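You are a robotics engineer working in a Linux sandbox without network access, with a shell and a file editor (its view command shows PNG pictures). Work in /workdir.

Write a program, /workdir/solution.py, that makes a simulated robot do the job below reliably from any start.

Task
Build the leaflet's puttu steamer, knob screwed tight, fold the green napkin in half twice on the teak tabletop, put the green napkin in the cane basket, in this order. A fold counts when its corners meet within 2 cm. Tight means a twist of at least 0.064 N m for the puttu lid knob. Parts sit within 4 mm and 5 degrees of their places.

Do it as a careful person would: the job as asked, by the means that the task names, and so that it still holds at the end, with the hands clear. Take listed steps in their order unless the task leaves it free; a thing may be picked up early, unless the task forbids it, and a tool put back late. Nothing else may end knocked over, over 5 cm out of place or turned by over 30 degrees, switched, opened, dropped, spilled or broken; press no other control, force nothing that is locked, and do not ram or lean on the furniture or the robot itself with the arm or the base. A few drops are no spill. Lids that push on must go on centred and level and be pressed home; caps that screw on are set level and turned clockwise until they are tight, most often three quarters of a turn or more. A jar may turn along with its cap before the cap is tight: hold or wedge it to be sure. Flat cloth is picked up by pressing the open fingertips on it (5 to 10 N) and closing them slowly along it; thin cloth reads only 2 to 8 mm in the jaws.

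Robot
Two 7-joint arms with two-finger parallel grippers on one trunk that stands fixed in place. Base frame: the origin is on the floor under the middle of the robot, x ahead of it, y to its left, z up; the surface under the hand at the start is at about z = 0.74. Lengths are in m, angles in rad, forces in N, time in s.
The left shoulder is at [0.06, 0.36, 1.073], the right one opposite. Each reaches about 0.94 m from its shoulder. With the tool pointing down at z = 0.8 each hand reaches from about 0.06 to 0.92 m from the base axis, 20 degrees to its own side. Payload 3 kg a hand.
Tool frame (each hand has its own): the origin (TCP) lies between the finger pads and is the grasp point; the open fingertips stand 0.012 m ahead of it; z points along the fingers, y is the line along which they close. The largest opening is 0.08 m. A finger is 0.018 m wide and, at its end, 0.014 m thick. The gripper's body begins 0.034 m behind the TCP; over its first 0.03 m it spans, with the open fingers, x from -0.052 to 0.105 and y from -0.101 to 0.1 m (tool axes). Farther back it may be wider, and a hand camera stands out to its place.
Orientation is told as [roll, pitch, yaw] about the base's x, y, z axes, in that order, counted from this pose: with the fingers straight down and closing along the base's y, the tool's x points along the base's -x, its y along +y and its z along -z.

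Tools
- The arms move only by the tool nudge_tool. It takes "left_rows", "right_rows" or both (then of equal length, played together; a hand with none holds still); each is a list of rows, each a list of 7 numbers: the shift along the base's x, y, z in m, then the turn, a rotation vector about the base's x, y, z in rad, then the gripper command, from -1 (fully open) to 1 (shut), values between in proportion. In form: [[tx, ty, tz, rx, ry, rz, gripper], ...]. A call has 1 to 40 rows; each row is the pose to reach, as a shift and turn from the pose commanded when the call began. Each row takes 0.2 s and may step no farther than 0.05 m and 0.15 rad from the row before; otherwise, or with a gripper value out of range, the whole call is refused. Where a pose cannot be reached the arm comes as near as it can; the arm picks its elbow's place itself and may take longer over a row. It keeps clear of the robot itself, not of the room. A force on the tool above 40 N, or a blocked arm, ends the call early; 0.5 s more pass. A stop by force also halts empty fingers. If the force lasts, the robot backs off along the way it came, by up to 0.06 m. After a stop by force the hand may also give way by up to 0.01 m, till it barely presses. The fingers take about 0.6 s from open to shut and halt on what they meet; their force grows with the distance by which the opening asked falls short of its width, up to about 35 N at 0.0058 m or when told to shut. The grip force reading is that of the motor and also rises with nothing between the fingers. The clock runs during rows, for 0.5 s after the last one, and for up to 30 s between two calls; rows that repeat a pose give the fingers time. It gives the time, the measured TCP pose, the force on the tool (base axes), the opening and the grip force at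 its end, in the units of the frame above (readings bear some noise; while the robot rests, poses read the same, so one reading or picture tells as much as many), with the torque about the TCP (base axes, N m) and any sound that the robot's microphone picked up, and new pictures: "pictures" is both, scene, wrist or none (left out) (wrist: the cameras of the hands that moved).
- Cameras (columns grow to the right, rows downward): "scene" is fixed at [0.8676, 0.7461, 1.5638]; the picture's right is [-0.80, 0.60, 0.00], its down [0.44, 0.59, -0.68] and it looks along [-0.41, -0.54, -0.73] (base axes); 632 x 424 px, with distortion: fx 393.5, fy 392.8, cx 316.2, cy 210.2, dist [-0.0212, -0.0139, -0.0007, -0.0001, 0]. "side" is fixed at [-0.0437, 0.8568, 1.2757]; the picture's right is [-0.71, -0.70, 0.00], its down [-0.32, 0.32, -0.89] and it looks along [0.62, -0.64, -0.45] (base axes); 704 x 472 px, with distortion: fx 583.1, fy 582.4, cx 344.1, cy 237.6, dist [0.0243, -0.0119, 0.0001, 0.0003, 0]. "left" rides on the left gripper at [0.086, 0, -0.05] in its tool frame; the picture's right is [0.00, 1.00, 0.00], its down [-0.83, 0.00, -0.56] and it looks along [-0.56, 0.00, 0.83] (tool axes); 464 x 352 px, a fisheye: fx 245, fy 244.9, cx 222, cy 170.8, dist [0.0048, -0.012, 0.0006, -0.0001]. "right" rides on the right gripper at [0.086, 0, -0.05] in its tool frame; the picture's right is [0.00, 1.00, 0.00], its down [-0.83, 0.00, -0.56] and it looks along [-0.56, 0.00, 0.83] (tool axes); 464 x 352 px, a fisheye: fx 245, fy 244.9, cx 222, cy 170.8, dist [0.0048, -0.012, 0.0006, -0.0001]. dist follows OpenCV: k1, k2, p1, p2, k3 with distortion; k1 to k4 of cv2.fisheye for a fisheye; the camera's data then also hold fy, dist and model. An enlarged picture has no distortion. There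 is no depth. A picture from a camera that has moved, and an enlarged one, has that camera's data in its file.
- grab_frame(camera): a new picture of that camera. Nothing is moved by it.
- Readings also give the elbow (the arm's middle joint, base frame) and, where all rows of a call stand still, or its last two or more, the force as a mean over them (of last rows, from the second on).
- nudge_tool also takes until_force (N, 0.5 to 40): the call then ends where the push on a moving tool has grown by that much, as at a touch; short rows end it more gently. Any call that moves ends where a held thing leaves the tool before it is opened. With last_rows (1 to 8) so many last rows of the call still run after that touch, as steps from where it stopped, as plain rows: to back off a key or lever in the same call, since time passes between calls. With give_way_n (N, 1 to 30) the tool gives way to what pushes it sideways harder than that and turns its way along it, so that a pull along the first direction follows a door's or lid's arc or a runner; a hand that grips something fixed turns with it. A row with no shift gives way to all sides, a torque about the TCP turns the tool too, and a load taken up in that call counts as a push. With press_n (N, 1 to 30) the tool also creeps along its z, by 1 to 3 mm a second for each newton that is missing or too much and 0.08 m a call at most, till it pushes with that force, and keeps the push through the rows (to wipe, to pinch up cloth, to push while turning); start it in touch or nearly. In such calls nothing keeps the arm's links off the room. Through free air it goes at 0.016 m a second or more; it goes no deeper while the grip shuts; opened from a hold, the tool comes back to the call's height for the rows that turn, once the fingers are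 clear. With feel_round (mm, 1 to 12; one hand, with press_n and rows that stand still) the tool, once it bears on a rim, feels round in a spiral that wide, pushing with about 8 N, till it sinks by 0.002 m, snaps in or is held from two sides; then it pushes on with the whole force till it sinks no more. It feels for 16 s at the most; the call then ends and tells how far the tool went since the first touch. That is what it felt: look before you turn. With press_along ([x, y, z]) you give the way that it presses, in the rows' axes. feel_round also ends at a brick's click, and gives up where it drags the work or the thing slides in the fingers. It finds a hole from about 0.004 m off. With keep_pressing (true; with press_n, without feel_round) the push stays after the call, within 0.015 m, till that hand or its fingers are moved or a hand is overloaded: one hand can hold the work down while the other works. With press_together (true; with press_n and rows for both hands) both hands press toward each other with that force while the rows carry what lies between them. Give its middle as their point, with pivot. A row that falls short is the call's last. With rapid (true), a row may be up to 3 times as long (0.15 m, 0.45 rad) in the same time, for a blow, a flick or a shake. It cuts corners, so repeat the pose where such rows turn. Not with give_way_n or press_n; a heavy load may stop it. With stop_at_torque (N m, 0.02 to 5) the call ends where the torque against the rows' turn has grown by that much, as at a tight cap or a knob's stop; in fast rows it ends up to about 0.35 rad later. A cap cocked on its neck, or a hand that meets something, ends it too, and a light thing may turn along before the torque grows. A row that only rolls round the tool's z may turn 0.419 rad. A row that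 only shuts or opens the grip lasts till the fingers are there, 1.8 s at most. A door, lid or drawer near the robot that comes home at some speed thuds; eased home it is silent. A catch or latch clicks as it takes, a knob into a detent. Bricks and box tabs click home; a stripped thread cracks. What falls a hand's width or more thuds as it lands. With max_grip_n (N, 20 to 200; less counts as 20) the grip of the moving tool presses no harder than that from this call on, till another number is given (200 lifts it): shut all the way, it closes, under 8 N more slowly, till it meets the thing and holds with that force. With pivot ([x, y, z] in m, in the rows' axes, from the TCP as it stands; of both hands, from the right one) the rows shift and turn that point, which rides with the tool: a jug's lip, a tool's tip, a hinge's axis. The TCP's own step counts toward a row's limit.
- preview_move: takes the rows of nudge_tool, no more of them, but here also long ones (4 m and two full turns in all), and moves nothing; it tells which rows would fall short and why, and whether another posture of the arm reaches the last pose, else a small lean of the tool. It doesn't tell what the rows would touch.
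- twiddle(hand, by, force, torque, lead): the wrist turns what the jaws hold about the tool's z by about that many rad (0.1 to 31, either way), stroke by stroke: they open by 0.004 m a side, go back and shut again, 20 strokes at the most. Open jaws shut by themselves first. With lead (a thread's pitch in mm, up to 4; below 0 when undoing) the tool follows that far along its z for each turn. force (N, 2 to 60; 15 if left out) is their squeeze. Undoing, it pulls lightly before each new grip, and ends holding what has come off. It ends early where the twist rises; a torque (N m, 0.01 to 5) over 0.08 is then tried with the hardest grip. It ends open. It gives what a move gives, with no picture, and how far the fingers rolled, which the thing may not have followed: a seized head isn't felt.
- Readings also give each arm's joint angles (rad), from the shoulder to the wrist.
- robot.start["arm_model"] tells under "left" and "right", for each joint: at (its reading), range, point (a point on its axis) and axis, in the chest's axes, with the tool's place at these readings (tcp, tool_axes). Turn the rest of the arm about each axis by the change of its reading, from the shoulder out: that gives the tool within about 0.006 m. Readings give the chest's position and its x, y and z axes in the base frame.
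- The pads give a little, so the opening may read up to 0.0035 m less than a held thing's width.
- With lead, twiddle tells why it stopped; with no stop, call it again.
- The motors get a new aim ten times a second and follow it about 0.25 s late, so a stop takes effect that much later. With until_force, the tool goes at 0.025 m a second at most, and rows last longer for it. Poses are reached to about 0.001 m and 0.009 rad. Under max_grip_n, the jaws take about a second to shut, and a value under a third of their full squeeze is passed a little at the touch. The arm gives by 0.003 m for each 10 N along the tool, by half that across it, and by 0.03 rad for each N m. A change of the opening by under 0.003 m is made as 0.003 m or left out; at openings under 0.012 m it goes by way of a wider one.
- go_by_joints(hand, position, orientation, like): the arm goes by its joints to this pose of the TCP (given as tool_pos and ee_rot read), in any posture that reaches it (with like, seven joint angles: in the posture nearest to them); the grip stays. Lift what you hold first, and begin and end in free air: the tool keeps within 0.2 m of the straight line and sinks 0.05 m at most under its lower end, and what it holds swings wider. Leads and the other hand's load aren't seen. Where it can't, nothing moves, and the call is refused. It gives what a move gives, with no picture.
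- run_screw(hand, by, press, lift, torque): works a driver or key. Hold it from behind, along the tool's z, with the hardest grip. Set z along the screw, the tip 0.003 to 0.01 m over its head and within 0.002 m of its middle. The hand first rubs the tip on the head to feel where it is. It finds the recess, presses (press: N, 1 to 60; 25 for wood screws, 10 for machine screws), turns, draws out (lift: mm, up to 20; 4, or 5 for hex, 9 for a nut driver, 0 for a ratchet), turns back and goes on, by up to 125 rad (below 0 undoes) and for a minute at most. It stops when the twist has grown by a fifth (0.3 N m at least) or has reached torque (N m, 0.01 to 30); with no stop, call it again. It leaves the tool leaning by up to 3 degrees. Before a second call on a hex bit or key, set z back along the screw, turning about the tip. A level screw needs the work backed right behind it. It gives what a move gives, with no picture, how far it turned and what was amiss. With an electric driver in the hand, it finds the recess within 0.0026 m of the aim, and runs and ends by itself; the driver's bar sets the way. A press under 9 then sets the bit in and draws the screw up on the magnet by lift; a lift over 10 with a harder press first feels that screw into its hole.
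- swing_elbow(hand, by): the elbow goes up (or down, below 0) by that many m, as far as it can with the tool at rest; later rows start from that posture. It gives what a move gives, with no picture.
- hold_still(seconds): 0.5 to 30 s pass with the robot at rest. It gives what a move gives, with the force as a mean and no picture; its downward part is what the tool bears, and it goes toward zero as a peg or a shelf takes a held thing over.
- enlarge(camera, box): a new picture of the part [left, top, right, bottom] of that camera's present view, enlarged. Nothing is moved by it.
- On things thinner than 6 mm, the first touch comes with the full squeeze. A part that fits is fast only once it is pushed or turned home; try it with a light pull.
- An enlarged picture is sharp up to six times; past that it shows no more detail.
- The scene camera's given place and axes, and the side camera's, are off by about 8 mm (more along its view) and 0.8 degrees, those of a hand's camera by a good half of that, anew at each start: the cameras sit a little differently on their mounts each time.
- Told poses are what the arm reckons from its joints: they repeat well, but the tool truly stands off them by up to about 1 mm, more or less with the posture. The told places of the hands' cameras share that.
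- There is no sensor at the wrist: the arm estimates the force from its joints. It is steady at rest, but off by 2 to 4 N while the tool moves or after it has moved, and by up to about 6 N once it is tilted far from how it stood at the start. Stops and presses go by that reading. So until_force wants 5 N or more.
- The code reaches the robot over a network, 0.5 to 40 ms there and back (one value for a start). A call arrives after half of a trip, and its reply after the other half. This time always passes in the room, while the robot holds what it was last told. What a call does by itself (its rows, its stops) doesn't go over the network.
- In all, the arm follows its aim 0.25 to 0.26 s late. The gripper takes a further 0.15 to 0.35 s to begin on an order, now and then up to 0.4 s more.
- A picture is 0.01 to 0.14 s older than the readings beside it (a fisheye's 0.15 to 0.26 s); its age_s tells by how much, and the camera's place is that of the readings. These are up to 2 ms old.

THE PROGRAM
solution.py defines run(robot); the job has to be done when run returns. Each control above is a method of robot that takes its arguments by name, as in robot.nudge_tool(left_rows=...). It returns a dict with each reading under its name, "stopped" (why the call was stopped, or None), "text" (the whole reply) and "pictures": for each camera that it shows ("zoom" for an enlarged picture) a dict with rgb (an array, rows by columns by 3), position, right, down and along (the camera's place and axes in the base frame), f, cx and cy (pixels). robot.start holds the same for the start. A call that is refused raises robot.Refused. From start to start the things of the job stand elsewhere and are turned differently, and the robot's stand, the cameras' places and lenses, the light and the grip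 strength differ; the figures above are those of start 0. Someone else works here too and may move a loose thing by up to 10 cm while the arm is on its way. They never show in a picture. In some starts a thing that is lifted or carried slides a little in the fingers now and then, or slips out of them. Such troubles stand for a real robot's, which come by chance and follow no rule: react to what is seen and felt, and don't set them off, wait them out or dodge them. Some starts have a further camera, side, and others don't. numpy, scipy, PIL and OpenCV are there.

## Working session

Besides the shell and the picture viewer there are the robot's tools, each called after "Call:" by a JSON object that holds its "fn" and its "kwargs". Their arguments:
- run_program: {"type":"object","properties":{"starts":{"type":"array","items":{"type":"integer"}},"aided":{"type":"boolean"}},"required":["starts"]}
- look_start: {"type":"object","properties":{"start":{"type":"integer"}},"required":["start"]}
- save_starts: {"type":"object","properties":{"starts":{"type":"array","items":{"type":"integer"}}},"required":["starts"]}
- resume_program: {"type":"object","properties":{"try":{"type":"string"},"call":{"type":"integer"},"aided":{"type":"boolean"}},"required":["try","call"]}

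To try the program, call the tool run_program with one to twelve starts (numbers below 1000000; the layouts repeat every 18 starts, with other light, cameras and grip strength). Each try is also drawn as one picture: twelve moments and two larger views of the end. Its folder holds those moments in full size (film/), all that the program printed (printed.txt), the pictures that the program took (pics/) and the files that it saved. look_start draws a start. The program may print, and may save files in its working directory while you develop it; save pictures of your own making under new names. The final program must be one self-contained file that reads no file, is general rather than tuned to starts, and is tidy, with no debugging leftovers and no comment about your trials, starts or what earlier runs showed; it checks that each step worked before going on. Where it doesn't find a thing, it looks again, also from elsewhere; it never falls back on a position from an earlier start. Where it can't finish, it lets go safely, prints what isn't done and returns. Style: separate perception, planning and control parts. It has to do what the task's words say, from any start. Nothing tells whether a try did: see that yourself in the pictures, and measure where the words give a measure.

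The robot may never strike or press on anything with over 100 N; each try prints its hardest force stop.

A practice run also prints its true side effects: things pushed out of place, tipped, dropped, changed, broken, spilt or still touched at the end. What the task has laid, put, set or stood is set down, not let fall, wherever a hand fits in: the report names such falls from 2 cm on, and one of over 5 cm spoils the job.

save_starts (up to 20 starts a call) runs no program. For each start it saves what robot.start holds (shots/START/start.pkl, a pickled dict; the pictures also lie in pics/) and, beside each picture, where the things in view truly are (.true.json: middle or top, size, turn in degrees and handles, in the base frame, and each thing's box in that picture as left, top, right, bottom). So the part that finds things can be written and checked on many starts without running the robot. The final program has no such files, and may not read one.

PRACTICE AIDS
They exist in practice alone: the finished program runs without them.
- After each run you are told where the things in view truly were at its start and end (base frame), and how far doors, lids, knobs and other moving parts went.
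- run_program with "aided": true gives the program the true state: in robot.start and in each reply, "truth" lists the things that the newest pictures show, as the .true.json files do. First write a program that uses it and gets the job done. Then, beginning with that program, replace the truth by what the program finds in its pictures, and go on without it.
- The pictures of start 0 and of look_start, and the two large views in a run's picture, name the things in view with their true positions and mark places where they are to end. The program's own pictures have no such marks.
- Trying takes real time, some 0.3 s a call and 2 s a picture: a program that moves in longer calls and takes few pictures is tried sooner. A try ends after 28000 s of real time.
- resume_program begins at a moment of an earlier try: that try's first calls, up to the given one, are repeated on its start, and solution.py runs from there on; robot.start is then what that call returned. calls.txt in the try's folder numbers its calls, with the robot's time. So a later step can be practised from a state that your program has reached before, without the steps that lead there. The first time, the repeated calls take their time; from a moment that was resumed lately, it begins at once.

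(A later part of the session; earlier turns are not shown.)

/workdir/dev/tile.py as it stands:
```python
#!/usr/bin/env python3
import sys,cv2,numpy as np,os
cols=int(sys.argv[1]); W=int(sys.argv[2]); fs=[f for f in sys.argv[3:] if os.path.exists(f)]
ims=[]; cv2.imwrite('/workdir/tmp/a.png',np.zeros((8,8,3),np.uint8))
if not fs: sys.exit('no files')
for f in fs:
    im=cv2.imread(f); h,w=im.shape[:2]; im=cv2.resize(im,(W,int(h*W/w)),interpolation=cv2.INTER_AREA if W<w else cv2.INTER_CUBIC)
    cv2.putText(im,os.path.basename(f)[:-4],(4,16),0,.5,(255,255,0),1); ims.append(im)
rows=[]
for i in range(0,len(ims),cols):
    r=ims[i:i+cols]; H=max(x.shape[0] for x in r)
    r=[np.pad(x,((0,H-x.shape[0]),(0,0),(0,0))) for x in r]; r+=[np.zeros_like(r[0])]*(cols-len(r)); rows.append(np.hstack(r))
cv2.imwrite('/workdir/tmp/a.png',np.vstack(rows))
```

```bash
cd /workdir; for s in 235 228 246 231 249 237 232; do echo == $s; grep -v '^  #' runs/066_start$s/log.txt | awk '/PLAN fold/{f=1} f' | grep -v -e 'press ' -e covered -e taut -e brush -e STROKE | cut -c1-130 | head -42; done
```

```text
== 235
 PLAN fold span 0.313 -82>-83 [230, 135] run 0.27  lr
  pinch [0.0024, 0.0022] z [-1.7, 0.1] #191
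LOOK n10 0.47 f0 0 [360, 179] d [8, 28, 349, 352, 355, 359] z [0, 0, 0, 3] #204 t447 real 1134
  skew 5
 IRON
LOOK n11 0.48 f1 1 [359, 183] d [9, 30, 348, 352, 355, 360] z [0, 0, 0, 2] #234 t486 real 1211
 PLAN turn span 0.141 -174>-175 [355, 201] run 0.00 (0.15, 0.0) lr
  pinch [0.0019, 0.0053] z [-1.0, -0.6] #245
PRINT a layer stayed on the table
LOOK n12 0.47 f1 1 [341, 186] d [11, 34, 322, 331, 331, 340] z [6, 5, 0, 3] #257 t514 real 1266
 PLAN turn span 0.142 -174>-175 [345, 207] run 0.00 (0.15, 0.15) lr
  pinch [0.0036, 0.0029] z [-1.8, -0.9] #276
  held [0.0036, 0.0029] [0.0036, 0.0029]
LOOK n13 0.26 f2 1 [191, 189] d [12, 13, 16, 23, 23, 35] z [2, 10, 0, 1] #309 t586 real 1473
   back [19, 12] true 0(17,11,2) 1(12,20,10) 2(18,-1,0) 3(11,33,1) xy 35 3d 35
 PULL left 13 dir 10 dip 0.028 0.0 6 [12] [4]
LOOK n14 0.27 f2 1 [192, 189] d [11, 15, 15, 25, 25, 34] z [3, 8, 0, -1] #326 t607 real 1514
   back [21, 11] true 0(19,9,3) 1(11,21,8) 2(19,-1,0) 3(14,33,-1) xy 34 3d 34
 PULL left 15 dir 8 dip 0.028 0.0 7 [12] [5]
LOOK n15 0.26 f2 1 [192, 189] d [11, 14, 14, 24, 25, 35] z [2, 7, 0, 0] #344 t629 real 1561
   back [21, 11] true 0(18,10,2) 1(11,21,7) 2(19,-1,0) 3(15,33,0) xy 35 3d 35
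 PULL left 15 dir 4 dip 0.028 0.0 7 [13] [3]
LOOK n16 0.27 f2 1 [192, 189] d [11, 14, 14, 24, 25, 35] z [3, 7, 0, 0] #362 t650 real 1612
   back [19, 11] true 0(18,9,3) 1(11,21,7) 2(19,-2,0) 3(15,33,0) xy 35 3d 35
 PLAN stow span 0.143 178>104 [158, -111] run 0.18 (0.15, 0.0) lr
  pinch [0.0022, 0.0024] z [-0.7, 0.0] #374
  held [0.0019, 0.0024] [0.0019, 0.0024]
LOOK n17 0.26 f2 0 [216, 191] d [21, 49, 54, 58, 63, 106] z [5, 4, 5, 10] #386 t692 real 1762
LOOK n18 0.26 f2 0 [217, 191] d [21, 49, 54, 58, 63, 106] z [5, 4, 5, 10] #390 t694 real 1766
PRINT Fold 2 is not neat and has to be made again.
PRINT Fold 1 is not neat and has to be made again.
 PLAN hemS span 0.135 101>158 [197, 255] run 0.41  lr
  pinch [0.0024, 0.007] z [-1.0, 1.3] #402
LOOK n19 0.28 f0 0 [234, 211]  #416 t744 real 1969
end t 743.7 real 1969
== 228
 PLAN fold span 0.311 177>-120 [255, -5] run 0.27  lr
  pinch [0.002, 0.002] z [0.2, 0.6] #79
LOOK n04 0.48 f0 0 [360, 183] d [26, 62, 314, 320, 352, 362] z [0, 2, 1, 1] #96 t203 real 544
  skew 2
 IRON
LOOK n05 0.49 f1 1 [364, 181] d [21, 64, 315, 323, 352, 364] z [6, 3, 0, 1] #124 t249 real 661
 PLAN turn span 0.139 -29>-28 [170, 108] run 0.00 (0.0, 0.15) lr
  pinch [0.0044, 0.0044] z [0.1, 0.0] #134
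  held [0.002, 0.0044] [0.002, 0.0048]
LOOK n06 0.26 f2 0 [192, 183] d [3, 19, 21, 157, 158, 160] z [5, 1, 1, 4] #165 t313 real 889
LOOK n07 0.26 f2 0 [191, 182] d [3, 19, 21, 157, 158, 160] z [5, 1, 1, 4] #169 t316 real 895
PRINT Fold 2 is not neat and has to be made again.
PRINT Fold 1 is not neat and has to be made again.
 PLAN hemS span 0.135 155>158 [182, 64] run 0.41  lr
  pinch [0.0034, 0.002] z [1.1, 0.7] #176
LOOK n08 0.51 f0 0 [376, 222]  #190 t361 real 1049
 PLAN hemF span 0.258 -109>165 [103, 68] run 0.43  lr
  pinch [0.0068, 0.0031] z [1.7, 0.1] #201
LOOK n09 0.91 f0 1 [355, 354] sheet 0:s7/d7/z0 1:s4/d6/z6 2:s25/d29/z20 3:s26/d46/z16 hems [3, 14, 2, 2] #212 t420 real 1182
LOOK n10 0.93 f0 1 [372, 352] sheet 0:s8/d8/z0 1:s3/d5/z6 2:s7/d13/z5 3:s6/d17/z22 hems [3, 15, 4, 3] #235 t460 real 1228
LOOK n11 0.93 f0 1 [372, 352] sheet 0:s8/d8/z0 1:s3/d5/z6 2:s4/d19/z6 3:s7/d18/z22 hems [4, 13, 4, 3] #244 t475 real 1243
 PLAN hemPF span 0.255 -11>-8 [431, -18] run 0.48  lr
  pinch [0.0017, 0.002] z [-0.1, 1.2] #256
LOOK n12 0.93 f0 1 [356, 356] sheet 0:s4/d2/z6 1:s5/d3/z0 2:s35/d36/z0 3:s6/d3/z0 hems [3, 10, 1, 3] #267 t529 real 1351
LOOK n13 0.93 f0 1 [358, 355] sheet 0:s3/d2/z6 1:s5/d4/z0 2:s32/d38/z0 3:s6/d3/z0 hems [3, 13, 2, 3] #276 t546 real 1373
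 PLAN hemPF span 0.253 -4>-8 [431, -18] run 0.48  lr
  pinch [0.0017, 0.002] z [-0.3, 0.0] #292
LOOK n14 0.93 f0 1 [359, 352] sheet 0:s5/d7/z8 1:s3/d4/z2 2:s7/d9/z7 3:s15/d27/z25 hems [2, 3, 5, 2] #302 t593 real 1481
LOOK n15 0.93 f0 1 [360, 352] sheet 0:s6/d8/z8 1:s3/d4/z2 2:s7/d9/z7 3:s4/d14/z20 hems [3, 3, 5, 2] #313 t611 real 1504
 PLAN fold span 0.313 -179>-120 [255, -5] run 0.27  lr
  pinch [0.002, 0.002] z [0.2, 0.4] #320
LOOK n16 0.49 f0 0 [362, 180] d [9, 28, 336, 342, 353, 360] z [6, 0, 2, 23] #332 t661 real 1628
  skew 2
 IRON
LOOK n17 0.49 f1 1 [365, 179] d [9, 24, 337, 345, 352, 361] z [4, 0, 3, 21] #361 t706 real 1725
 PLAN turn span 0.137 -30>-27 [169, 105] run 0.00 (0.0, 0.15) lr
  pinch [0.0037, 0.0078] z [0.1, -0.2] #372
PRINT a layer stayed on the table
LOOK n18 0.46 f1 1 [352, 181] d [11, 24, 326, 337, 342, 352] z [1, 1, 3, 21] #384 t737 real 1796
 PLAN turn span 0.136 -33>-27 [180, 105] run 0.00 (0.0, 0.15) lr
  pinch [0.0027, 0.0027] z [-0.1, -0.2] #393
  held [0.0027, 0.0027] [0.0027, 0.0027]
== 246
 PLAN fold span 0.313 169>-120 [315, -25] run 0.27  lr
  pinch [0.0032, 0.0025] z [0.0, -0.7] #128
LOOK n06 0.46 f0 0 [356, 177] d [8, 9, 343, 348, 349, 354] z [0, 0, 0, 6] #142 t308 real 878
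  skew 1
 IRON
LOOK n07 0.47 f1 1 [358, 178] d [8, 10, 344, 350, 351, 356] z [0, 0, 0, 5] #172 t348 real 969
 PLAN turn span 0.132 149>148 [457, -40] run 0.00 (0.15, 0.0) lr
  pinch [0.0062, 0.0099] z [-0.1, -1.4] #187
  held [0.0054, 0.0098] [0.0057, 0.0099]
LOOK n08 0.25 f2 1 [183, 182] d [6, 8, 11, 11, 12, 15] z [11, 0, 0, 10] #220 t416 real 1209
   back [9, 7] true 0(8,7,11) 1(4,7,0) 2(0,1,0) 3(3,3,10) xy 10 3d 15
LOOK n09 0.25 f2 1 [183, 181] d [6, 8, 11, 11, 12, 15] z [11, 0, 0, 10] #224 t419 real 1213
   back [9, 7] true 0(8,6,11) 1(4,7,0) 2(0,0,0) 3(3,3,10) xy 10 3d 15
 PLAN stow span 0.143 153>-179 [137, -328] run 0.18 (0.0, 0.15) lr
  pinch [0.0053, 0.0015] z [1.4, -0.4] #236
  held [0.003, 0.0014] [0.0029, 0.0014]
PRINT the hands could not follow their way
LOOK n10 0.23 f2 1 [199, 176] d [11, 24, 63, 66, 71, 73] z [17, 1, 0, 7] #257 t477 real 1393
   back [1, -6] true 0(-2,30,17) 1(65,14,1) 2(49,-3,0) 3(-5,34,7) xy 72 3d 73
 PLAN stow span 0.130 149>176 [137, -323] run 0.18 (0.0, 0.15) lr
  pinch [0.0094, 0.0048] z [0.8, -0.1] #271
  held [0.0035, 0.0043] [0.0035, 0.0043]
LOOK n11 0.27 f2 0 [206, 196] d [4, 20, 40, 42, 50, 51] z [14, 5, 5, 16] #285 t529 real 1554
LOOK n12 0.27 f2 0 [207, 196] d [4, 20, 40, 42, 50, 51] z [14, 5, 5, 16] #289 t531 real 1558
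PRINT Fold 2 is not neat and has to be made again.
PRINT Fold 1 is not neat and has to be made again.
 PLAN hemS span 0.141 2>-15 [490, 7] run 0.41  lr
  pinch [0.0085, 0.0038] z [0.8, 1.7] #300
LOOK n13 0.42 f0 0 [335, 263]  #313 t578 real 1709
end t 577.7 real 1709
== 231
 PLAN fold span 0.313 -24>-83 [260, 144] run 0.27  lr
  pinch [0.0022, 0.0021] z [-0.6, 0.3] #139
LOOK n07 0.50 f0 0 [362, 190] d [16, 17, 338, 346, 352, 361] z [1, 6, 0, 3] #153 t345 real 924
  skew 8
 IRON
LOOK n08 0.50 f1 1 [363, 190] d [16, 18, 340, 348, 354, 363] z [1, 6, 2, 1] #183 t384 real 1019
 PLAN turn span 0.142 6>6 [126, 187] run 0.00 (0.0, 0.15) lr
  pinch [0.0035, 0.0017] z [-0.8, -0.1] #192
  held [0.0025, 0.0017] [0.0026, 0.0017]
LOOK n09 0.26 f2 1 [194, 188] d [4, 8, 12, 15, 16, 18] z [0, 2, 7, 7] #224 t438 real 1202
   back [4, 8] true 0(-8,16,0) 1(2,1,2) 2(4,11,7) 3(3,7,7) xy 18 3d 18
LOOK n10 0.26 f2 1 [194, 189] d [4, 8, 12, 15, 16, 18] z [0, 2, 7, 7] #228 t441 real 1207
   back [7, 8] true 0(-6,17,0) 1(4,1,2) 2(7,11,7) 3(6,7,7) xy 18 3d 18
 PLAN stow span 0.155 2>-57 [233, -202] run 0.18 (0.15, 0.0) lr
  pinch [0.0106, 0.0082] z [0.6, 0.7] #241
  held [0.0101, 0.0024] [0.0101, 0.0024]
LOOK n11 0.28 f2 0 [215, 198] d [18, 19, 73, 75, 89, 90] z [43, 13, 6, 28] #252 t480 real 1318
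LOOK n12 0.28 f2 0 [215, 198] d [18, 19, 73, 75, 89, 90] z [43, 13, 6, 28] #256 t483 real 1321
PRINT Fold 2 is not neat and has to be made again.
PRINT Fold 1 is not neat and has to be made again.
 PLAN hemS span 0.147 36>-15 [490, 145] run 0.41  lr
  pinch [0.0, 0.0019] z [0.0, 0.4] #264
PRINT a pinch came up empty
LOOK n13 0.28 f0 0 [217, 202]  #271 t513 real 1391
 PLAN thru span 0.172 -147>158 [185, 270] run 0.43  lr
  pinch [0.0045, 0.0035] z [-0.4, -0.0] #279
LOOK n14 0.32 f0 0 [278, 209]  #296 t568 real 1611
end t 568.5 real 1611
== 249
 PLAN fold span 0.312 -21>-90 [250, 163] run 0.27  lr
  pinch [0.0025, 0.0021] z [0.4, 0.1] #272
LOOK n14 0.48 f0 0 [360, 180] d [12, 15, 344, 350, 352, 358] z [0, 3, 0, 0] #286 t627 real 1609
  skew 2
 IRON
LOOK n15 0.48 f1 1 [360, 180] d [10, 13, 346, 352, 353, 359] z [0, 3, 0, 0] #317 t668 real 1709
 PLAN turn span 0.134 -2>0 [145, 217] run 0.02 (0.0, 0.15) lr
  pinch [0.004, 0.0019] z [-0.1, 0.3] #327
  held [0.0036, 0.0019] [0.0038, 0.0019]
LOOK n16 0.25 f2 0 [193, 185] d [9, 23, 64, 66, 86, 89] z [0, 1, 2, 3] #358 t725 real 1927
LOOK n17 0.25 f2 0 [193, 185] d [9, 23, 64, 66, 86, 89] z [0, 1, 2, 3] #362 t728 real 1932
PRINT Fold 2 is not neat and has to be made again.
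PRINT Fold 1 is not neat and has to be made again.
 PLAN thruS span 0.163 -132>150 [221, 280] run 0.41  lr
PRINT a hand did not get to its place (out of reach)
LOOK n18 0.25 f0 0 [193, 185]  #371 t746 real 1957
end t 746.5 real 1957
== 237
 PLAN fold span 0.315 3>82 [230, 106] run 0.27  lr
  pinch [0.0022, 0.0022] z [0.2, 0.3] #196
LOOK n10 0.48 f0 0 [364, 178] d [9, 24, 327, 335, 350, 359] z [0, 5, 1, 1] #211 t463 real 1307
  skew 2
 IRON
LOOK n11 0.48 f1 1 [365, 177] d [10, 20, 333, 342, 351, 361] z [0, 4, 0, 0] #239 t500 real 1378
 PLAN turn span 0.138 -7>-9 [94, 72] run 0.00 (0.15, 0.0) lr
  pinch [0.0022, 0.005] z [-0.4, 0.1] #246
  held [0.0022, 0.0018] [0.0022, 0.0022]
LOOK n12 0.26 f2 1 [192, 182] d [17, 18, 19, 23, 27, 39] z [16, 0, 0, 8] #277 t567 real 1597
   back [38, 10] true 0(22,9,16) 1(16,3,0) 2(0,9,0) 3(37,1,8) xy 38 3d 39
 PULL left 32 dir 178 dip 0.028 0.0 6 [14] [5]
LOOK n13 0.25 f2 1 [188, 181] d [11, 17, 18, 20, 24, 31] z [19, 4, 3, 9] #294 t590 real 1647
   back [32, 7] true 0(18,9,19) 1(10,3,4) 2(0,8,3) 3(30,1,9) xy 30 3d 31
 PULL left 26 dir 169 dip 0.028 0.0 7 [15] [1]
LOOK n14 0.25 f2 1 [188, 181] d [11, 14, 16, 18, 24, 27] z [21, 7, 6, 12] #312 t612 real 1701
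   back [32, 6] true 0(20,10,21) 1(12,2,7) 2(2,7,6) 3(27,4,12) xy 26 3d 27
 PULL left 26 dir 161 dip 0.028 0.0 5 [15] [4]
LOOK n15 0.25 f2 1 [187, 181] d [12, 14, 15, 20, 26, 27] z [23, 7, 4, 12] #328 t631 real 1747
   back [28, 4] true 0(21,11,23) 1(12,2,7) 2(2,7,4) 3(26,3,12) xy 24 3d 27
 PLAN stow span 0.143 -26>7 [293, -277] run 0.18 (0.15, 0.0) lr
  pinch [0.0025, 0.0029] z [0.3, 1.5] #339
  held [0.0025, 0.0029] [0.0025, 0.0029]
LOOK n16 0.27 f2 0 [197, 194] d [22, 30, 30, 34, 34, 46] z [23, 5, 9, 12] #351 t672 real 1895
LOOK n17 0.27 f2 0 [197, 195] d [22, 30, 30, 34, 34, 46] z [23, 5, 9, 12] #355 t676 real 1900
PRINT Fold 2 is not neat and has to be made again.
PRINT Fold 1 is not neat and has to be made again.
 PLAN hemPS span 0.130 9>0 [435, 10] run 0.46  lr
  pinch [0.0022, 0.0104] z [2.3, 1.7] #365
LOOK n18 0.36 f0 0 [274, 222]  #378 t723 real 2112
end t 723.2 real 2112
== 232
 PLAN fold span 0.314 -180>-112 [264, -32] run 0.27  lr
  pinch [0.0021, 0.0023] z [-0.3, 0.0] #87
LOOK n05 0.49 f0 0 [361, 189] d [20, 62, 340, 347, 351, 355] z [0, 0, 9, 0] #100 t215 real 540
  skew 18
PRINT the corners of the first fold do not meet
LOOK n06 0.49 f0 0 [360, 189] d [20, 62, 340, 347, 351, 355] z [0, 0, 9, 0] #104 t218 real 545
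 PLAN hemFS span 0.265 -116>158 [167, 121] run 0.41  lr
  pinch [0.0018, 0.0062] z [0.4, 1.6] #115
LOOK n07 0.84 f0 1 [355, 314] sheet 0:s56/d58/z0 1:s55/d56/z11 2:s9/d51/z0 3:s8/d50/z1 hems [53, 4, 6, 2] #126 t270 real 713
LOOK n08 0.84 f0 1 [355, 314] sheet 0:s56/d57/z0 1:s52/d55/z9 2:s8/d51/z0 3:s8/d50/z1 hems [53, 4, 6, 2] #160 t342 real 819
 PLAN hemPF span 0.214 -22>7 [386, 123] run 0.44  lr
  pinch [0.0025, 0.0021] z [-0.4, 0.4] #169
LOOK n09 0.85 f0 1 [354, 327] sheet 0:s5/d5/z6 1:s4/d6/z1 2:s35/d33/z0 3:s53/d52/z0 hems [7, 46, 1, 3] #180 t385 real 929
LOOK n10 0.85 f0 1 [368, 331] sheet 0:s5/d4/z6 1:s6/d6/z1 2:s63/d107/z3 3:s32/d58/z0 hems [4, 48, 6, 3] #204 t430 real 994
 PLAN hemPF span 0.247 16>7 [401, 103] run 0.45  lr
  pinch [0.003, 0.0032] z [-0.7, -0.5] #212
LOOK n11 0.95 f0 1 [360, 356] sheet 0:s3/d3/z5 1:s8/d11/z11 2:s5/d6/z0 3:s6/d4/z0 hems [3, 6, 1, 4] #223 t474 real 1113
 PLAN fold span 0.317 -175>-112 [264, -32] run 0.27  lr
  pinch [0.0069, 0.0099] z [1.4, 0.0] #234
LOOK n12 0.50 f0 0 [382, 187] d [32, 46, 323, 352, 356, 384] z [5, 10, 0, 0] #251 t535 real 1235
PRINT the corners of the first fold do not meet
LOOK n13 0.50 f0 0 [382, 187] d [32, 46, 323, 352, 356, 384] z [5, 10, 0, 0] #255 t538 real 1239
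 PLAN hemFS span 0.290 -113>105 [180, 211] run 0.41  lr
  pinch [0.0021, 0.0035] z [0.1, 0.3] #263
LOOK n14 0.54 f0 0 [354, 284]  #275 t586 real 1360
 PLAN hemPF span 0.211 66>7 [401, 103] run 0.45  lr
  pinch [0.0021, 0.0039] z [0.2, 0.2] #284
LOOK n15 0.67 f0 0 [345, 339]  #296 t635 real 1482
 PLAN hemPF span 0.252 -25>0 [462, 22] run 0.49  lr
  pinch [0.008, 0.0039] z [-0.7, -0.8] #307
LOOK n16 0.94 f0 1 [359, 354] sheet 0:s8/d9/z11 1:s2/d4/z8 2:s4/d5/z6 3:s9/d7/z0 hems [5, 2, 3, 1] #319 t687 real 1615
end t 687.2 real 1615
```

```bash
cd /workdir; ls runs | grep -v start | head; ls runs | sed 's/_start.*//' | uniq -c | awk '{printf "%s:%s ",$2,$1}'
```

```text
002:1 003:1 004:1 005:3 006:8 007:1 008:5 009:4 010:1 011:1 012:6 013:4 014:1 015:1 016:1 017:1 018:1 019:1 020:1 021:1 022:6 023:1 024:1 025:1 026:1 027:12 028:8 029:1 030:1 031:1 032:1 033:1 034:12 035:1 036:1 037:1 038:1 039:12 040:1 041:1 042:1 043:6 044:12 045:12 046:12 047:1 048:1 049:1 050:1 051:1 052:1 053:12 054:1 055:1 056:12 057:1 058:1 059:1 060:1 061:1 062:1 063:1 064:12 065:12 066:12 
```

```bash
cd /workdir; ls runs/066_start234 runs/066_start253 | head -70; python dev/tile.py 4 400 runs/066_start234/n07_s.png runs/066_start234/n07_h.png runs/066_start234/n08_s.png runs/066_start234/n11_s.png runs/066_start253/n10_s.png runs/066_start253/n10_h.png runs/066_start253/n11_s.png runs/066_start253/n13_s.png runs/066_start231/n10_s.png runs/066_start231/n10_h.png runs/066_start231/n11_s.png runs/066_start243/n17_h.png
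```

```text
runs/066_start234:
calls.txt
film
film.png
log.txt
n01.png
n01.vw
n02.png
n02.vw
n03.png
n03.vw
n04.png
n04.vw
n04_s.png
n05.png
n05.vw
n05_s.png
n06.png
n06.vw
n06_s.png
n07.png
n07.vw
n07_h.png
n07_s.png
n08.png
n08.vw
n08_s.png
n09.png
n09.vw
n09_s.png
n10.png
n10.vw
n10_s.png
n11.png
n11.vw
n11_s.png
pics
printed.txt
solution.py
trace.txt

runs/066_start253:
calls.txt
film
film.png
log.txt
n01.png
n01.vw
n02.png
n02.vw
n03.png
n03.vw
n04.png
n04.vw
n05.png
n05.vw
n05_s.png
n06.png
n06.vw
n06_s.png
n07.png
n07.vw
n07_s.png
n08.png
n08.vw
n08_s.png
n09.png
n09.vw
n09_s.png
n10.png
```

View /workdir/tmp/a.png

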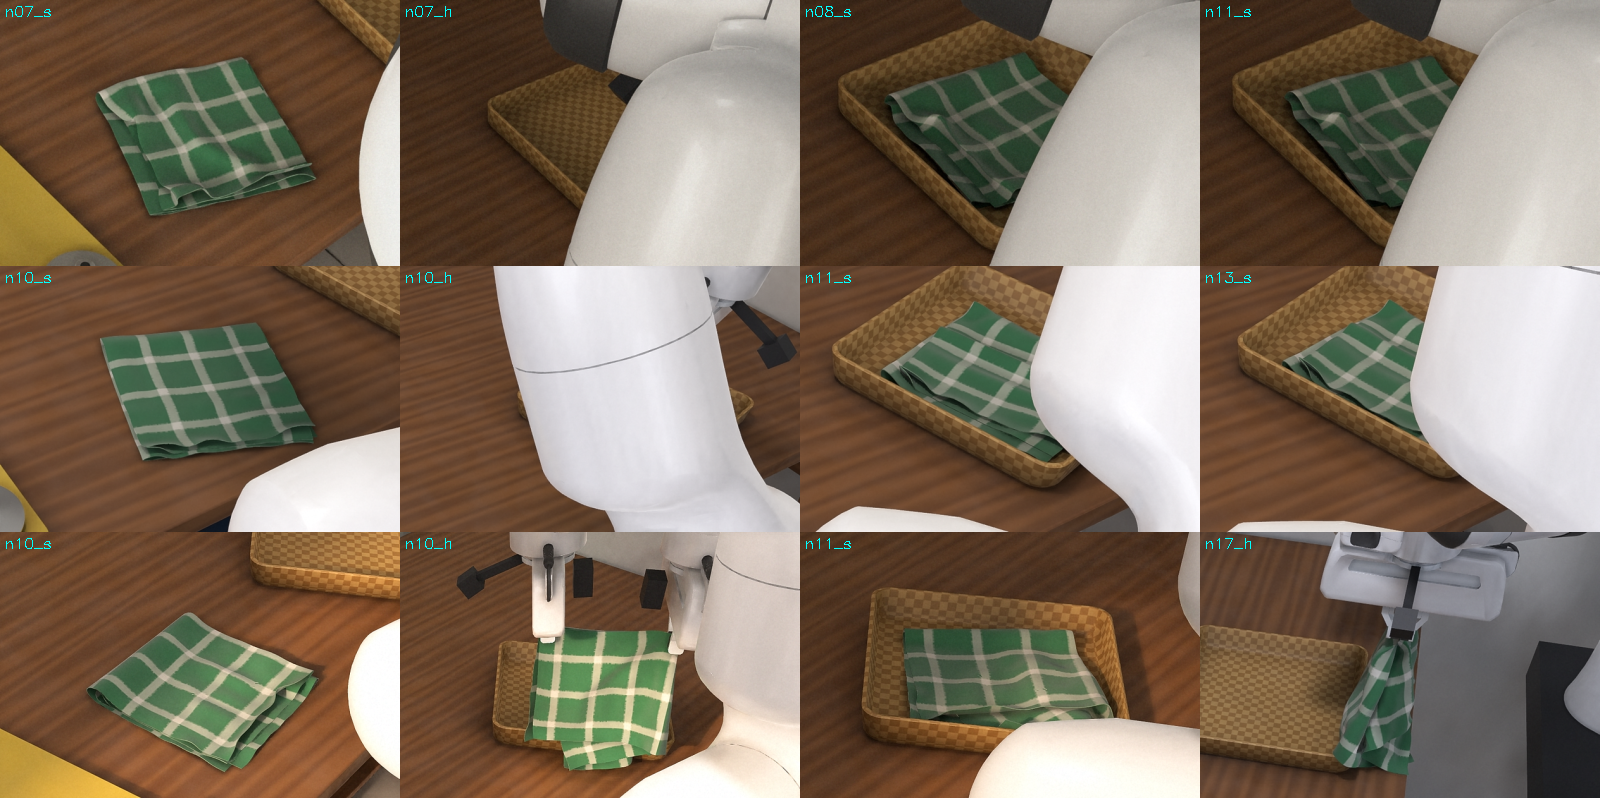

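```bash
cd /workdir; cat src/46_lays.py
```

```text
# ---------------------------------------------------------------------------
# Planning: hanging the napkin up and laying it down
# ---------------------------------------------------------------------------

PINCH_OPENING, PARTING = 0.05, 0.024
TOUCH_HEIGHT = 0.0135
BRUSH, BRUSH_OPENING, RAKE = 0.04, 0.04, 0.25
NARROWEST_SPAN, WIDEST_SPAN = 0.122, 0.42
JAMMING_REACH = 0.45
PRESS_OPENING, PRESS_DIP, PULL_DIP = 0.012, 0.035, 0.022


@dataclass(frozen=True, eq=False)
class Hang:
    """A way to hang the napkin from both ends of a line, or from one point where the span is 0.

    The edge is the level pose of the line's middle, with x toward the side that is to lead when the cloth is laid.
    Length, width and offset (along y) are those of the hanging cloth, which is taut somewhere between the span and
    the span plus the slack. The tools tip by the dip, so that a finger on the bare table bears as well as one on
    the cloth, tip further by the rake as they come down, and lean apart by their splays. Pinned, the trailing finger holds the layers in place while the
    leading one closes. Flipped, the cloth comes down on its other face.
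    """
    edge: Pose
    span: float
    length: float
    width: float
    slack: float = 0.0
    offset: float = 0.0
    opening: float = PINCH_OPENING
    dip: float = 0.015
    rake: float = 0.0
    splays: tuple = None
    pinned: bool = False
    flipped: bool = False

    def reversed(self):
        """The same hang with the other face leading."""
        return replace(self, edge=self.edge @ frame(np.zeros(3), np.pi), offset=-self.offset, dip=-self.dip, rake=-RAKE, flipped=True)

    @property
    def points(self):
        return self.edge @ np.outer((0.5, -0.5), (0, self.span, 0))

    @property
    def is_hem(self):
        return self.span > 0.2 and self.slack < 0.05

    def apart(self, other):
        return min(norm(self.points - other.points[::way]).max() for way in (1, -1))

    @property
    def footprint(self):
        x, y = np.meshgrid(np.linspace(-self.length, 0.02, 9), np.linspace(-0.5, 0.5, 9))
        return np.c_[x.ravel(), y.ravel() * self.width + self.offset, np.zeros(x.size)]


def along(edge, ahead, height=0.0):
    return edge @ frame(vec(ahead, 0, height), 0)


def hang_between(first, second, length, width, **details):
    """The hang whose leading side lies to the right of the way from the second point to the first."""
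    edge = frame(at_height((first + second) / 2, TABLE), heading(first - second) - np.pi / 2)
    return Hang(edge, norm(level(first - second)), length, width, **details)


def fingertips(tool, opening):
    return tool @ np.array(list(itertools.product((-0.009, 0.012), (-opening / 2 - 0.016, opening / 2 + 0.016), (FINGERTIP,))))


def pinching(room, hang, side):
    """The tool pose, camera outward, at one end (side 1 or -1) of the hang's line."""
    splay = hang.splays[side < 0] if hang.splays else np.interp(hang.span, (0.0, NARROWEST_SPAN, 0.15, 0.21), (0.0, 0.2, 0.2, 0.0))
    axes = turn(vec(0, hang.dip, 0)) @ pointing_down(-side * np.pi / 2, (0, -side * splay))
    tool = hang.edge @ Pose(vec(FINGERTIP * hang.dip, side * hang.span / 2, TOUCH_HEIGHT + 0.0075 * abs(splay) + 0.011 * abs(hang.dip)), axes)
    return tool.raised(room.floor(fingertips(tool, hang.opening)).max() - TABLE)


def pressing(hang, beyond):
    """The hangs of the hands before and after they open: one finger holds the cloth down, the other strokes it out backward, so far beyond the line."""
    sweep = FULL_OPENING - PRESS_OPENING
    start = replace(hang, edge=along(hang.edge, sweep + 0.02 - beyond), opening=PRESS_OPENING, dip=PRESS_DIP)
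    return start, replace(start, edge=along(start.edge, -sweep / 2), opening=FULL_OPENING)


@dataclass(frozen=True, eq=False)
class Lay:
    """The frame where the held edge ends, and how far behind it the cloth hangs at first.

    A ploughing lay lets the lower hem hang down beyond the table's front edge and draws it over that edge,
    which opens corners that are turned under.
    """
    end: Pose
    run: float
    merit: float = 0.0
    plough: bool = False

    def edges(self, length):
        """The frames that the held edge passes as the cloth is drawn out and down."""
        if self.plough:
            stops = [(-self.run, length + 0.04), (-self.run, length - 0.05), (0.15 - self.run, length - 0.08), (-0.13, 0.14)]
        else:
            stops = [(0.035 - self.run, length + 0.03), (0.14 - self.run, length - 0.04)]
        return [along(self.end, x, z - TOUCH_HEIGHT) for x, z in [*stops, (0, 0.035), (0, TOUCH_HEIGHT + 0.004)]]


@dataclass(frozen=True, eq=False)
class Carry:
    """A hang with its hands {hand: side}, its lay, and the turn from the one to the other."""
    space: Space
    hang: Hang
    sides: dict
    lay: Lay = None
    sweep: float = 0.0

    def hands(self, edges, span, rake=0.0):
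        """The paths of the hands that hold the edge in these frames."""
        hangs = [replace(self.hang, edge=edge, span=span, dip=self.hang.dip + np.interp(edge.p[2] - TABLE, (0.03, 0.13), (rake, 0))) for edge in edges]
        return {hand: [self.space.relaxed(hand, pinching(self.space.room, hang, side)) for hang in hangs] for hand, side in self.sides.items()}

    @property
    def picks(self):
        return {hand: pinching(self.space.room, self.hang, side) for hand, side in self.sides.items()}

    @property
    def held(self):
        """The frame of the edge once the fingers have closed."""
        return along(self.hang.edge, -self.hang.pinned * self.hang.opening / 2)

    @property
    def hoist(self):
        """The paths from the pinches to where the cloth hangs ready to be laid."""
        hang, top = self.hang, self.lay.edges(self.hang.length)[0].p
        edge = along(self.held, -0.02 * hang.pinned)
        clear = at_height(edge.p, top[2] - 0.02)
        count = int(max(abs(self.sweep) / 0.3, norm(top - clear) / 0.15)) + 1
        edges = [edge.raised(0.03 + 0.015 * hang.pinned), Pose((edge.p + 2 * clear) / 3, edge.R)]
        edges += [frame(clear + share * (top - clear), heading(edge.R[:, 0]) + share * self.sweep) for share in np.linspace(0, 1, count + 1)]
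        return self.hands(edges, hang.span)

    def descent(self, span):
        return self.hands(self.lay.edges(self.hang.length), span, self.hang.rake)

    def is_free(self):
        """Whether the hands can go the whole way."""
        hoist, descent = self.hoist, self.descent(self.hang.span)
        return self.space.path_ease({hand: hoist[hand] + descent[hand] for hand in self.sides}, 0.0) > 0

    def widest_span(self):
        """The span up to which the hands can be parted and still lay the cloth."""
        spans = self.hang.span + self.hang.slack * np.linspace(1, 0, 5)
        return next((span for span in spans if self.space.path_ease(self.descent(span), 0.03) > 0), self.hang.span)


def has_way_ahead(space, poses, ahead, opening, beyond=0.0):
    """Whether the hands can open ahead, the trailing fingers staying in place, and go on beyond that without meeting anything."""
    ends = [pose.shifted(ahead * (opening / 2 + beyond)) for pose in poses]
    floors = [space.room.floor(fingertips(end, opening + 0.008)).max() - space.room.floor(fingertips(pose, 0.0)).max() for pose, end in zip(poses, ends)]
    return max(floors) <= 0 and space.hand_room(ends, opening).min() > 0.005


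def table_lays(room, hang, drag, on_teak):
    """The lays after which the cloth lies free on the table."""
    lane = (room.basket.p[1] + room.board.p[1]) / 2
    x, y, angles = (grid.ravel() for grid in np.meshgrid(room.front + np.arange(0.1, 0.36, 0.015), lane + np.arange(-0.15, 0.35, 0.02),
                                                         np.arange(48) * np.pi / 24))
    turns = turn(np.outer(angles, UP))
    ends = np.c_[x, y, np.full(len(x), TABLE)] + turns[:, :, 0] * hang.length / 2
    rim = hang.footprint[np.pad(np.zeros((7, 7), bool), 1, constant_values=True).ravel()]
    covered = ends[:, None] + rim @ turns.transpose(0, 2, 1)
    free = room.is_open_table(covered, 0.008).all(axis=1) & ~room.in_basket(covered, 0.008).any(axis=1)
    for pose in room.parts.values():
        free &= norm((covered - pose.p)[..., :2]).min(axis=1) > 0.09
    if on_teak:
        free &= ~room.on_board(covered, 0.012).any(axis=1)
    ends, turns, covered = ends[free], turns[free], covered[free]
    swept = covered - turns[:, None, :, 0] * (drag + 0.03)
    merits = -3 * room.on_board(covered, 0.02).mean(axis=1) - 3 * room.in_basket(swept, 0.01).mean(axis=1)
    merits -= 0.3 * room.in_basket(covered, 0.03).any(axis=1) + 0.3 * ~room.is_open_table(covered, 0.025).all(axis=1)
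    merits -= 3 * (~room.is_open_table(swept) & (swept[..., 0] > room.front)).mean(axis=1)
    return [Lay(Pose(end, R), hang.length + drag + 0.07, merit) for end, R, merit in zip(ends, turns, merits)]


def ploughing(room, hang, lays, gain):
    """Those of the lays that lead away from the table's front edge, begun beyond that edge."""
    ploughs = []
    for lay in lays:
        ahead = lay.end.R[0, 0]
        run = ((lay.end @ hang.footprint[8::9])[:, 0].max() - 0.02 * ahead - room.front + 0.025) / max(ahead, 0.01)
        if ahead > 0.95 and run < hang.length + 0.16:
            ploughs.append(replace(lay, run=run, merit=lay.merit + gain, plough=True))
    return ploughs


def thinned(lays, count):
    """So many of the lays, spread over all headings, the better ones first."""
    groups = {}
    for lay in sorted(lays, key=lambda lay: -lay.merit - 0.3 * np.sin(9973 * lay.end.p.sum())):
        groups.setdefault((round(heading(lay.end.R[:, 0]), 2), lay.plough), []).append(lay)
    return [lay for row in itertools.zip_longest(*groups.values()) for lay in row if lay][:count]


def hold_eases(space, hangs, sides):
    """For each hang, how easily the hands {hand: side} can be at the ends of its line."""
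    eases, joints = [], {}
    for hand, side in sides.items():
        poses = [pinching(space.room, hang, side) for hang in hangs]
        ease, joints[hand] = (space.ease if len(sides) == 2 else space.lone_ease)(hand, poses, hangs[0].opening)
        eases.append(ease)
    if len(sides) == 2:
        eases += [space.mutual_ease(joints), np.array([10 * (sides["left"] * hang.edge.R[1, 1] + 0.3) for hang in hangs])]
    return np.min(eases, axis=0)


def pick_eases(space, hangs, sides):
    """As hold_eases, but the fingertips of each hand have to bear on one surface.

    Close to its shoulder, a finger that slides under pressure tends to jam, above all if it slides outward.
    """
    tips = np.array([[fingertips(pinching(space.room, hang, side), hang.opening) for side in sides.values()] for hang in hangs])
    even = (np.ptp(space.room.floor(tips), axis=2) == 0) & space.room.is_open_table(tips.mean(axis=2), 0.012)
    outward = (tips.mean(axis=2) - [space.arms[hand].shoulder for hand in sides]) * (1, 1, 0)
    slides = np.array([-hang.edge.R[:, 0] * hang.pinned for hang in hangs])
    jams = (norm(outward) < JAMMING_REACH) & ((unit(outward) * slides[:, None]).sum(axis=2) > 0.2)
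    sliding = np.where(jams, 0.02, np.interp(norm(outward), (0.4, 0.48), (0.16, 1))).min(axis=1)
    return np.where(even.all(axis=1), np.minimum(hold_eases(space, hangs, sides), sliding), -1)


def stroke_eases(space, hangs, sides):
    """As hold_eases, but the fingertips have to be clear of the board and of the basket's rim."""
    tips = np.array([[fingertips(pinching(space.room, hang, side), hang.opening) for side in sides.values()] for hang in hangs])
    return np.where(np.ptp(space.room.floor(tips), axis=(1, 2)) == 0, hold_eases(space, hangs, sides) + 0.1, -1)


def hand_choices(hang):
    if hang.span:
        return [{"left": side, "right": -side} for side in (1, -1)]
    return [{hand: side} for hand in HANDS for side in (1, -1)]


def best_pick_eases(space, hangs):
    return np.max([pick_eases(space, hangs, sides) for sides in hand_choices(hangs[0])], axis=0)


def lay_options(carry, lays):
    """For each of the lays that the hands can make, its number, the ease, and the carry completed with it."""
    space, hang, eases = carry.space, carry.hang, []
    for edges in ([along(lay.end, 0.015, 0.004) for lay in lays], [lay.edges(hang.length)[0] for lay in lays]):
        rated = {hand: space.ease(hand, path, 0.03) for hand, path in carry.hands(edges, hang.span + hang.slack / 2, hang.rake).items()}
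        joints = {hand: rows for hand, (_, rows) in rated.items()}
        eases += [ease for ease, _ in rated.values()] + ([space.mutual_ease(joints)] if hang.span else [])
    ease, (hand, pick) = np.min(eases, axis=0), next(iter(carry.picks.items()))
    arm = space.arms[hand]
    rough = arm.yaw(joints[hand]) - arm.yaw(arm.solve([pick])[0])
    sweeps = rough + wrap(np.array([heading(lay.end.R[:, 0]) for lay in lays]) - heading(hang.edge.R[:, 0]) - rough)
    return [(i, ease[i], replace(carry, lay=lays[i], sweep=sweeps[i])) for i in np.flatnonzero(ease > 0)]


def plan_carry(space, hang, lays, sequel=None):
    """The best way to carry the hang to one of the lays, or None; sequel rates lays by what is to follow them."""
    choices = [(sides, ease) for sides in hand_choices(hang) if (ease := pick_eases(space, [hang], sides)[0]) > 0]
    lays = thinned(lays(), 700 if hang.span else 300) if choices else []
    options = [(i, 0.7 * ease + pick_ease - 0.1 * abs(carry.sweep) + carry.lay.merit, carry)
               for sides, pick_ease in choices if lays for i, ease, carry in lay_options(Carry(space, hang, sides), lays)]
    if not options:
        return None
    _, merits, carries = zip(*sorted(options, key=lambda option: option[0])[:260])
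    merits = np.array(merits) + (sequel([carry.lay for carry in carries]) if sequel else 0)
    for i in np.argsort(-merits)[:min(25, np.isfinite(merits).sum())]:
        if carries[i].is_free():
            return carries[i]
    return None


def first_feasible(space, hangs, lays, sequel=None):
    for hang in hangs:
        carry = plan_carry(space, hang, functools.partial(lays, hang), sequel and functools.partial(sequel, hang))
        if carry:
            return carry
    return None
```

```bash
cd /workdir; R=runs/066_start; python dev/tile.py 4 400 ${R}252/n13_s.png ${R}252/n16_s.png ${R}261/n15_s.png ${R}261/n18_s.png ${R}237/n12_s.png ${R}237/n15_s.png ${R}235/n13_s.png ${R}228/n06_s.png ${R}249/n16_s.png ${R}243/n14_s.png ${R}246/n08_s.png ${R}253/n07_s.png; grep -n 'nudge' runs/066_start253/calls.txt | sed -n 120,124p | cut -c1-200; cat src/60_rig.py
```

```text
171:171 358.5 s nudge_tool
172:172 359.2 s nudge_tool
173:173 359.9 s nudge_tool
174:174 363.6 s nudge_tool
175:175 364.8 s nudge_tool
# ---------------------------------------------------------------------------
# Control: the robot's calls
# ---------------------------------------------------------------------------

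ROW_TIME = 0.2
MAX_ROWS = 40
ARM_STIFFNESS = 4500
NEAR_MISS = 0.02


class Rig:
    """The robot with its latest readings, moved by absolute poses."""

    def __init__(self, robot):
        self.robot = robot
        self.readings = dict(robot.start)
        chest = Pose(np.array(self.readings["chest position"]), np.array(self.readings["chest axes"]).T)
        self.arms = {hand: ArmModel(robot.start["arm_model"][hand], chest) for hand in HANDS}
        self.opening = {hand: FULL_OPENING if self.width(hand) > 0.02 else 0.0 for hand in HANDS}

    def call(self, control, **arguments):
        try:
            reply = getattr(self.robot, control)(**arguments)
        except self.robot.Refused as refusal:
            raise StepFailed(f"{control} was refused: {refusal}") from refusal
        self.readings.update(reply)
        return reply

    def pose(self, hand):
        axes = Rotation.from_euler("xyz", self.readings[hand + "_ee_rot"]).as_matrix() @ FINGERS_DOWN
        return Pose(np.array(self.readings[hand + "_tool_pos"]), axes)

    def joints(self, hand):
        return np.array(self.readings[hand + "_joint angles"])

    def width(self, hand):
        return self.readings[hand + "_grip_width"]

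    def force(self, hand):
        return np.array(self.readings[hand + "_wrist_force"])

    def wait(self, seconds):
        self.call("hold_still", seconds=seconds)

    def play(self, steps, go_on=False, **options):
        """Play {hand: [(pose, opening), ...]} and give the last reply; with go_on, neither a loss of what is held nor a near miss ends it."""
        total, done = len(next(iter(steps.values()))), 0
        while True:
            rows = {}
            for hand, row_goals in steps.items():
                start = self.pose(hand)
                rows[hand] = np.array([np.r_[pose.p - start.p, turn_vector(pose.R @ start.R.T), 1 - 2 * opening / FULL_OPENING]
                                       for pose, opening in row_goals[done:done + MAX_ROWS]])
                if done and norm(rows[hand][0, :3]) > 0.045:
                    return self.play({hand: [(self.pose(hand).blend(goals[done][0], 0.5), goals[done][1]), *goals[done:]]
                                      for hand, goals in steps.items()}, go_on, **options)
            turned = np.max([norm(r[:, 3:6]) for r in rows.values()], axis=0)
            count = int(np.argmax(turned > 2.8)) or len(turned)
            reply = self.call("nudge_tool", **{hand + "_rows": r[:count].tolist() for hand, r in rows.items()}, **options)
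            short = re.search(r"out of reach.*?row (\d+)", reply["text"])
            cut = re.search(r"row (\d+).*left the tool", reply["stopped"] or "") or (not reply["stopped"] and short)
            done += int(cut[1]) if go_on and cut else count
            for hand, row_goals in steps.items():
                self.opening[hand] = row_goals[done - 1][1]
            if go_on and cut:
                reply["stopped"] = None
            miss = max(norm(self.pose(hand).p - row_goals[done - 1][0].p) for hand, row_goals in steps.items())
            if done == total or reply["stopped"] or (short and not (go_on and miss < NEAR_MISS)):
                return reply

    def follow(self, paths, speed=0.2, spin=0.6, rest=0, **options):
        """Take the hands through their waypoints {hand: [pose, ...]} together."""
        steps = {hand: [] for hand in paths}
        legs = {hand: list(itertools.pairwise([self.pose(hand), *path])) for hand, path in paths.items()}
        for leg in zip(*legs.values()):
            seconds = max(max(norm(b.p - a.p) / speed, norm(turn_vector(b.R @ a.R.T)) / spin) for a, b in leg)
            count = max(1, int(np.ceil(seconds / ROW_TIME - 0.1)))
            for hand, (a, b) in zip(paths, leg):
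                steps[hand] += [(a.blend(b, (i + 1) / count), self.opening[hand]) for i in range(count)]
        return self.play({hand: rows + rows[-1:] * rest for hand, rows in steps.items()}, **options)

    def glide(self, paths, within=0.003, lever=0.06, **options):
        """As follow, but the hands have to arrive; a small miss is corrected. A miss in angle counts with the lever."""
        for _ in range(3):
            reply = self.follow(paths, **options)
            paths = {hand: path[-1:] for hand, path in paths.items()}
            miss = max(max(norm(self.pose(hand).p - goal.p), lever * norm(turn_vector(self.pose(hand).R @ goal.R.T)))
                       for hand, (goal,) in paths.items())
            if reply["stopped"] or miss < within or "out of reach" in reply["text"]:
                break
        if reply["stopped"] or miss > 0.006:
            raise StepFailed(f"a hand did not get to its place ({reply['stopped'] or 'out of reach'})")

    def move(self, hand, *path, **options):
        return self.glide({hand: path}, **options)

    def swing(self, hand, pose):
        """Go to a pose in free air, by the joints where the arm has to change its posture."""
        joints, margin = (x[0] for x in self.arms[hand].solve([pose]))
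        if margin < 0:
            raise StepFailed(f"the {hand} hand cannot reach {np.round(pose.p, 2)}")
        angles = Rotation.from_matrix(pose.R @ FINGERS_DOWN).as_euler("xyz")
        self.call("go_by_joints", hand=hand, position=pose.p.tolist(), orientation=angles.tolist(), like=joints.tolist())

    def loads(self, hands):
        return {hand: self.force(hand)[2] for hand in hands}

    def bear_down(self, unloaded, force, gap):
        """Press the fingertips, which stand over a surface by about the gap, on it till the loads {hand: load} have grown by that force."""
        for step in range(7):
            missing = {hand: force - self.force(hand)[2] + idle for hand, idle in unloaded.items()}
            if max(map(abs, missing.values())) < 0.35 * force:
                return
            depths = {hand: np.clip(missing[hand] / ARM_STIFFNESS, -0.002, 0.002) + gap * (step == 0) for hand in missing}
            self.play({hand: [(self.pose(hand).raised(-depth), self.opening[hand])] for hand, depth in depths.items()}, go_on=True)

    def jaws(self, hands, *openings, **options):
        """Take the fingers of the hands through the openings."""
        return self.play({hand: [(self.pose(hand), opening) for opening in openings] for hand in hands}, go_on=True, **options)
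```

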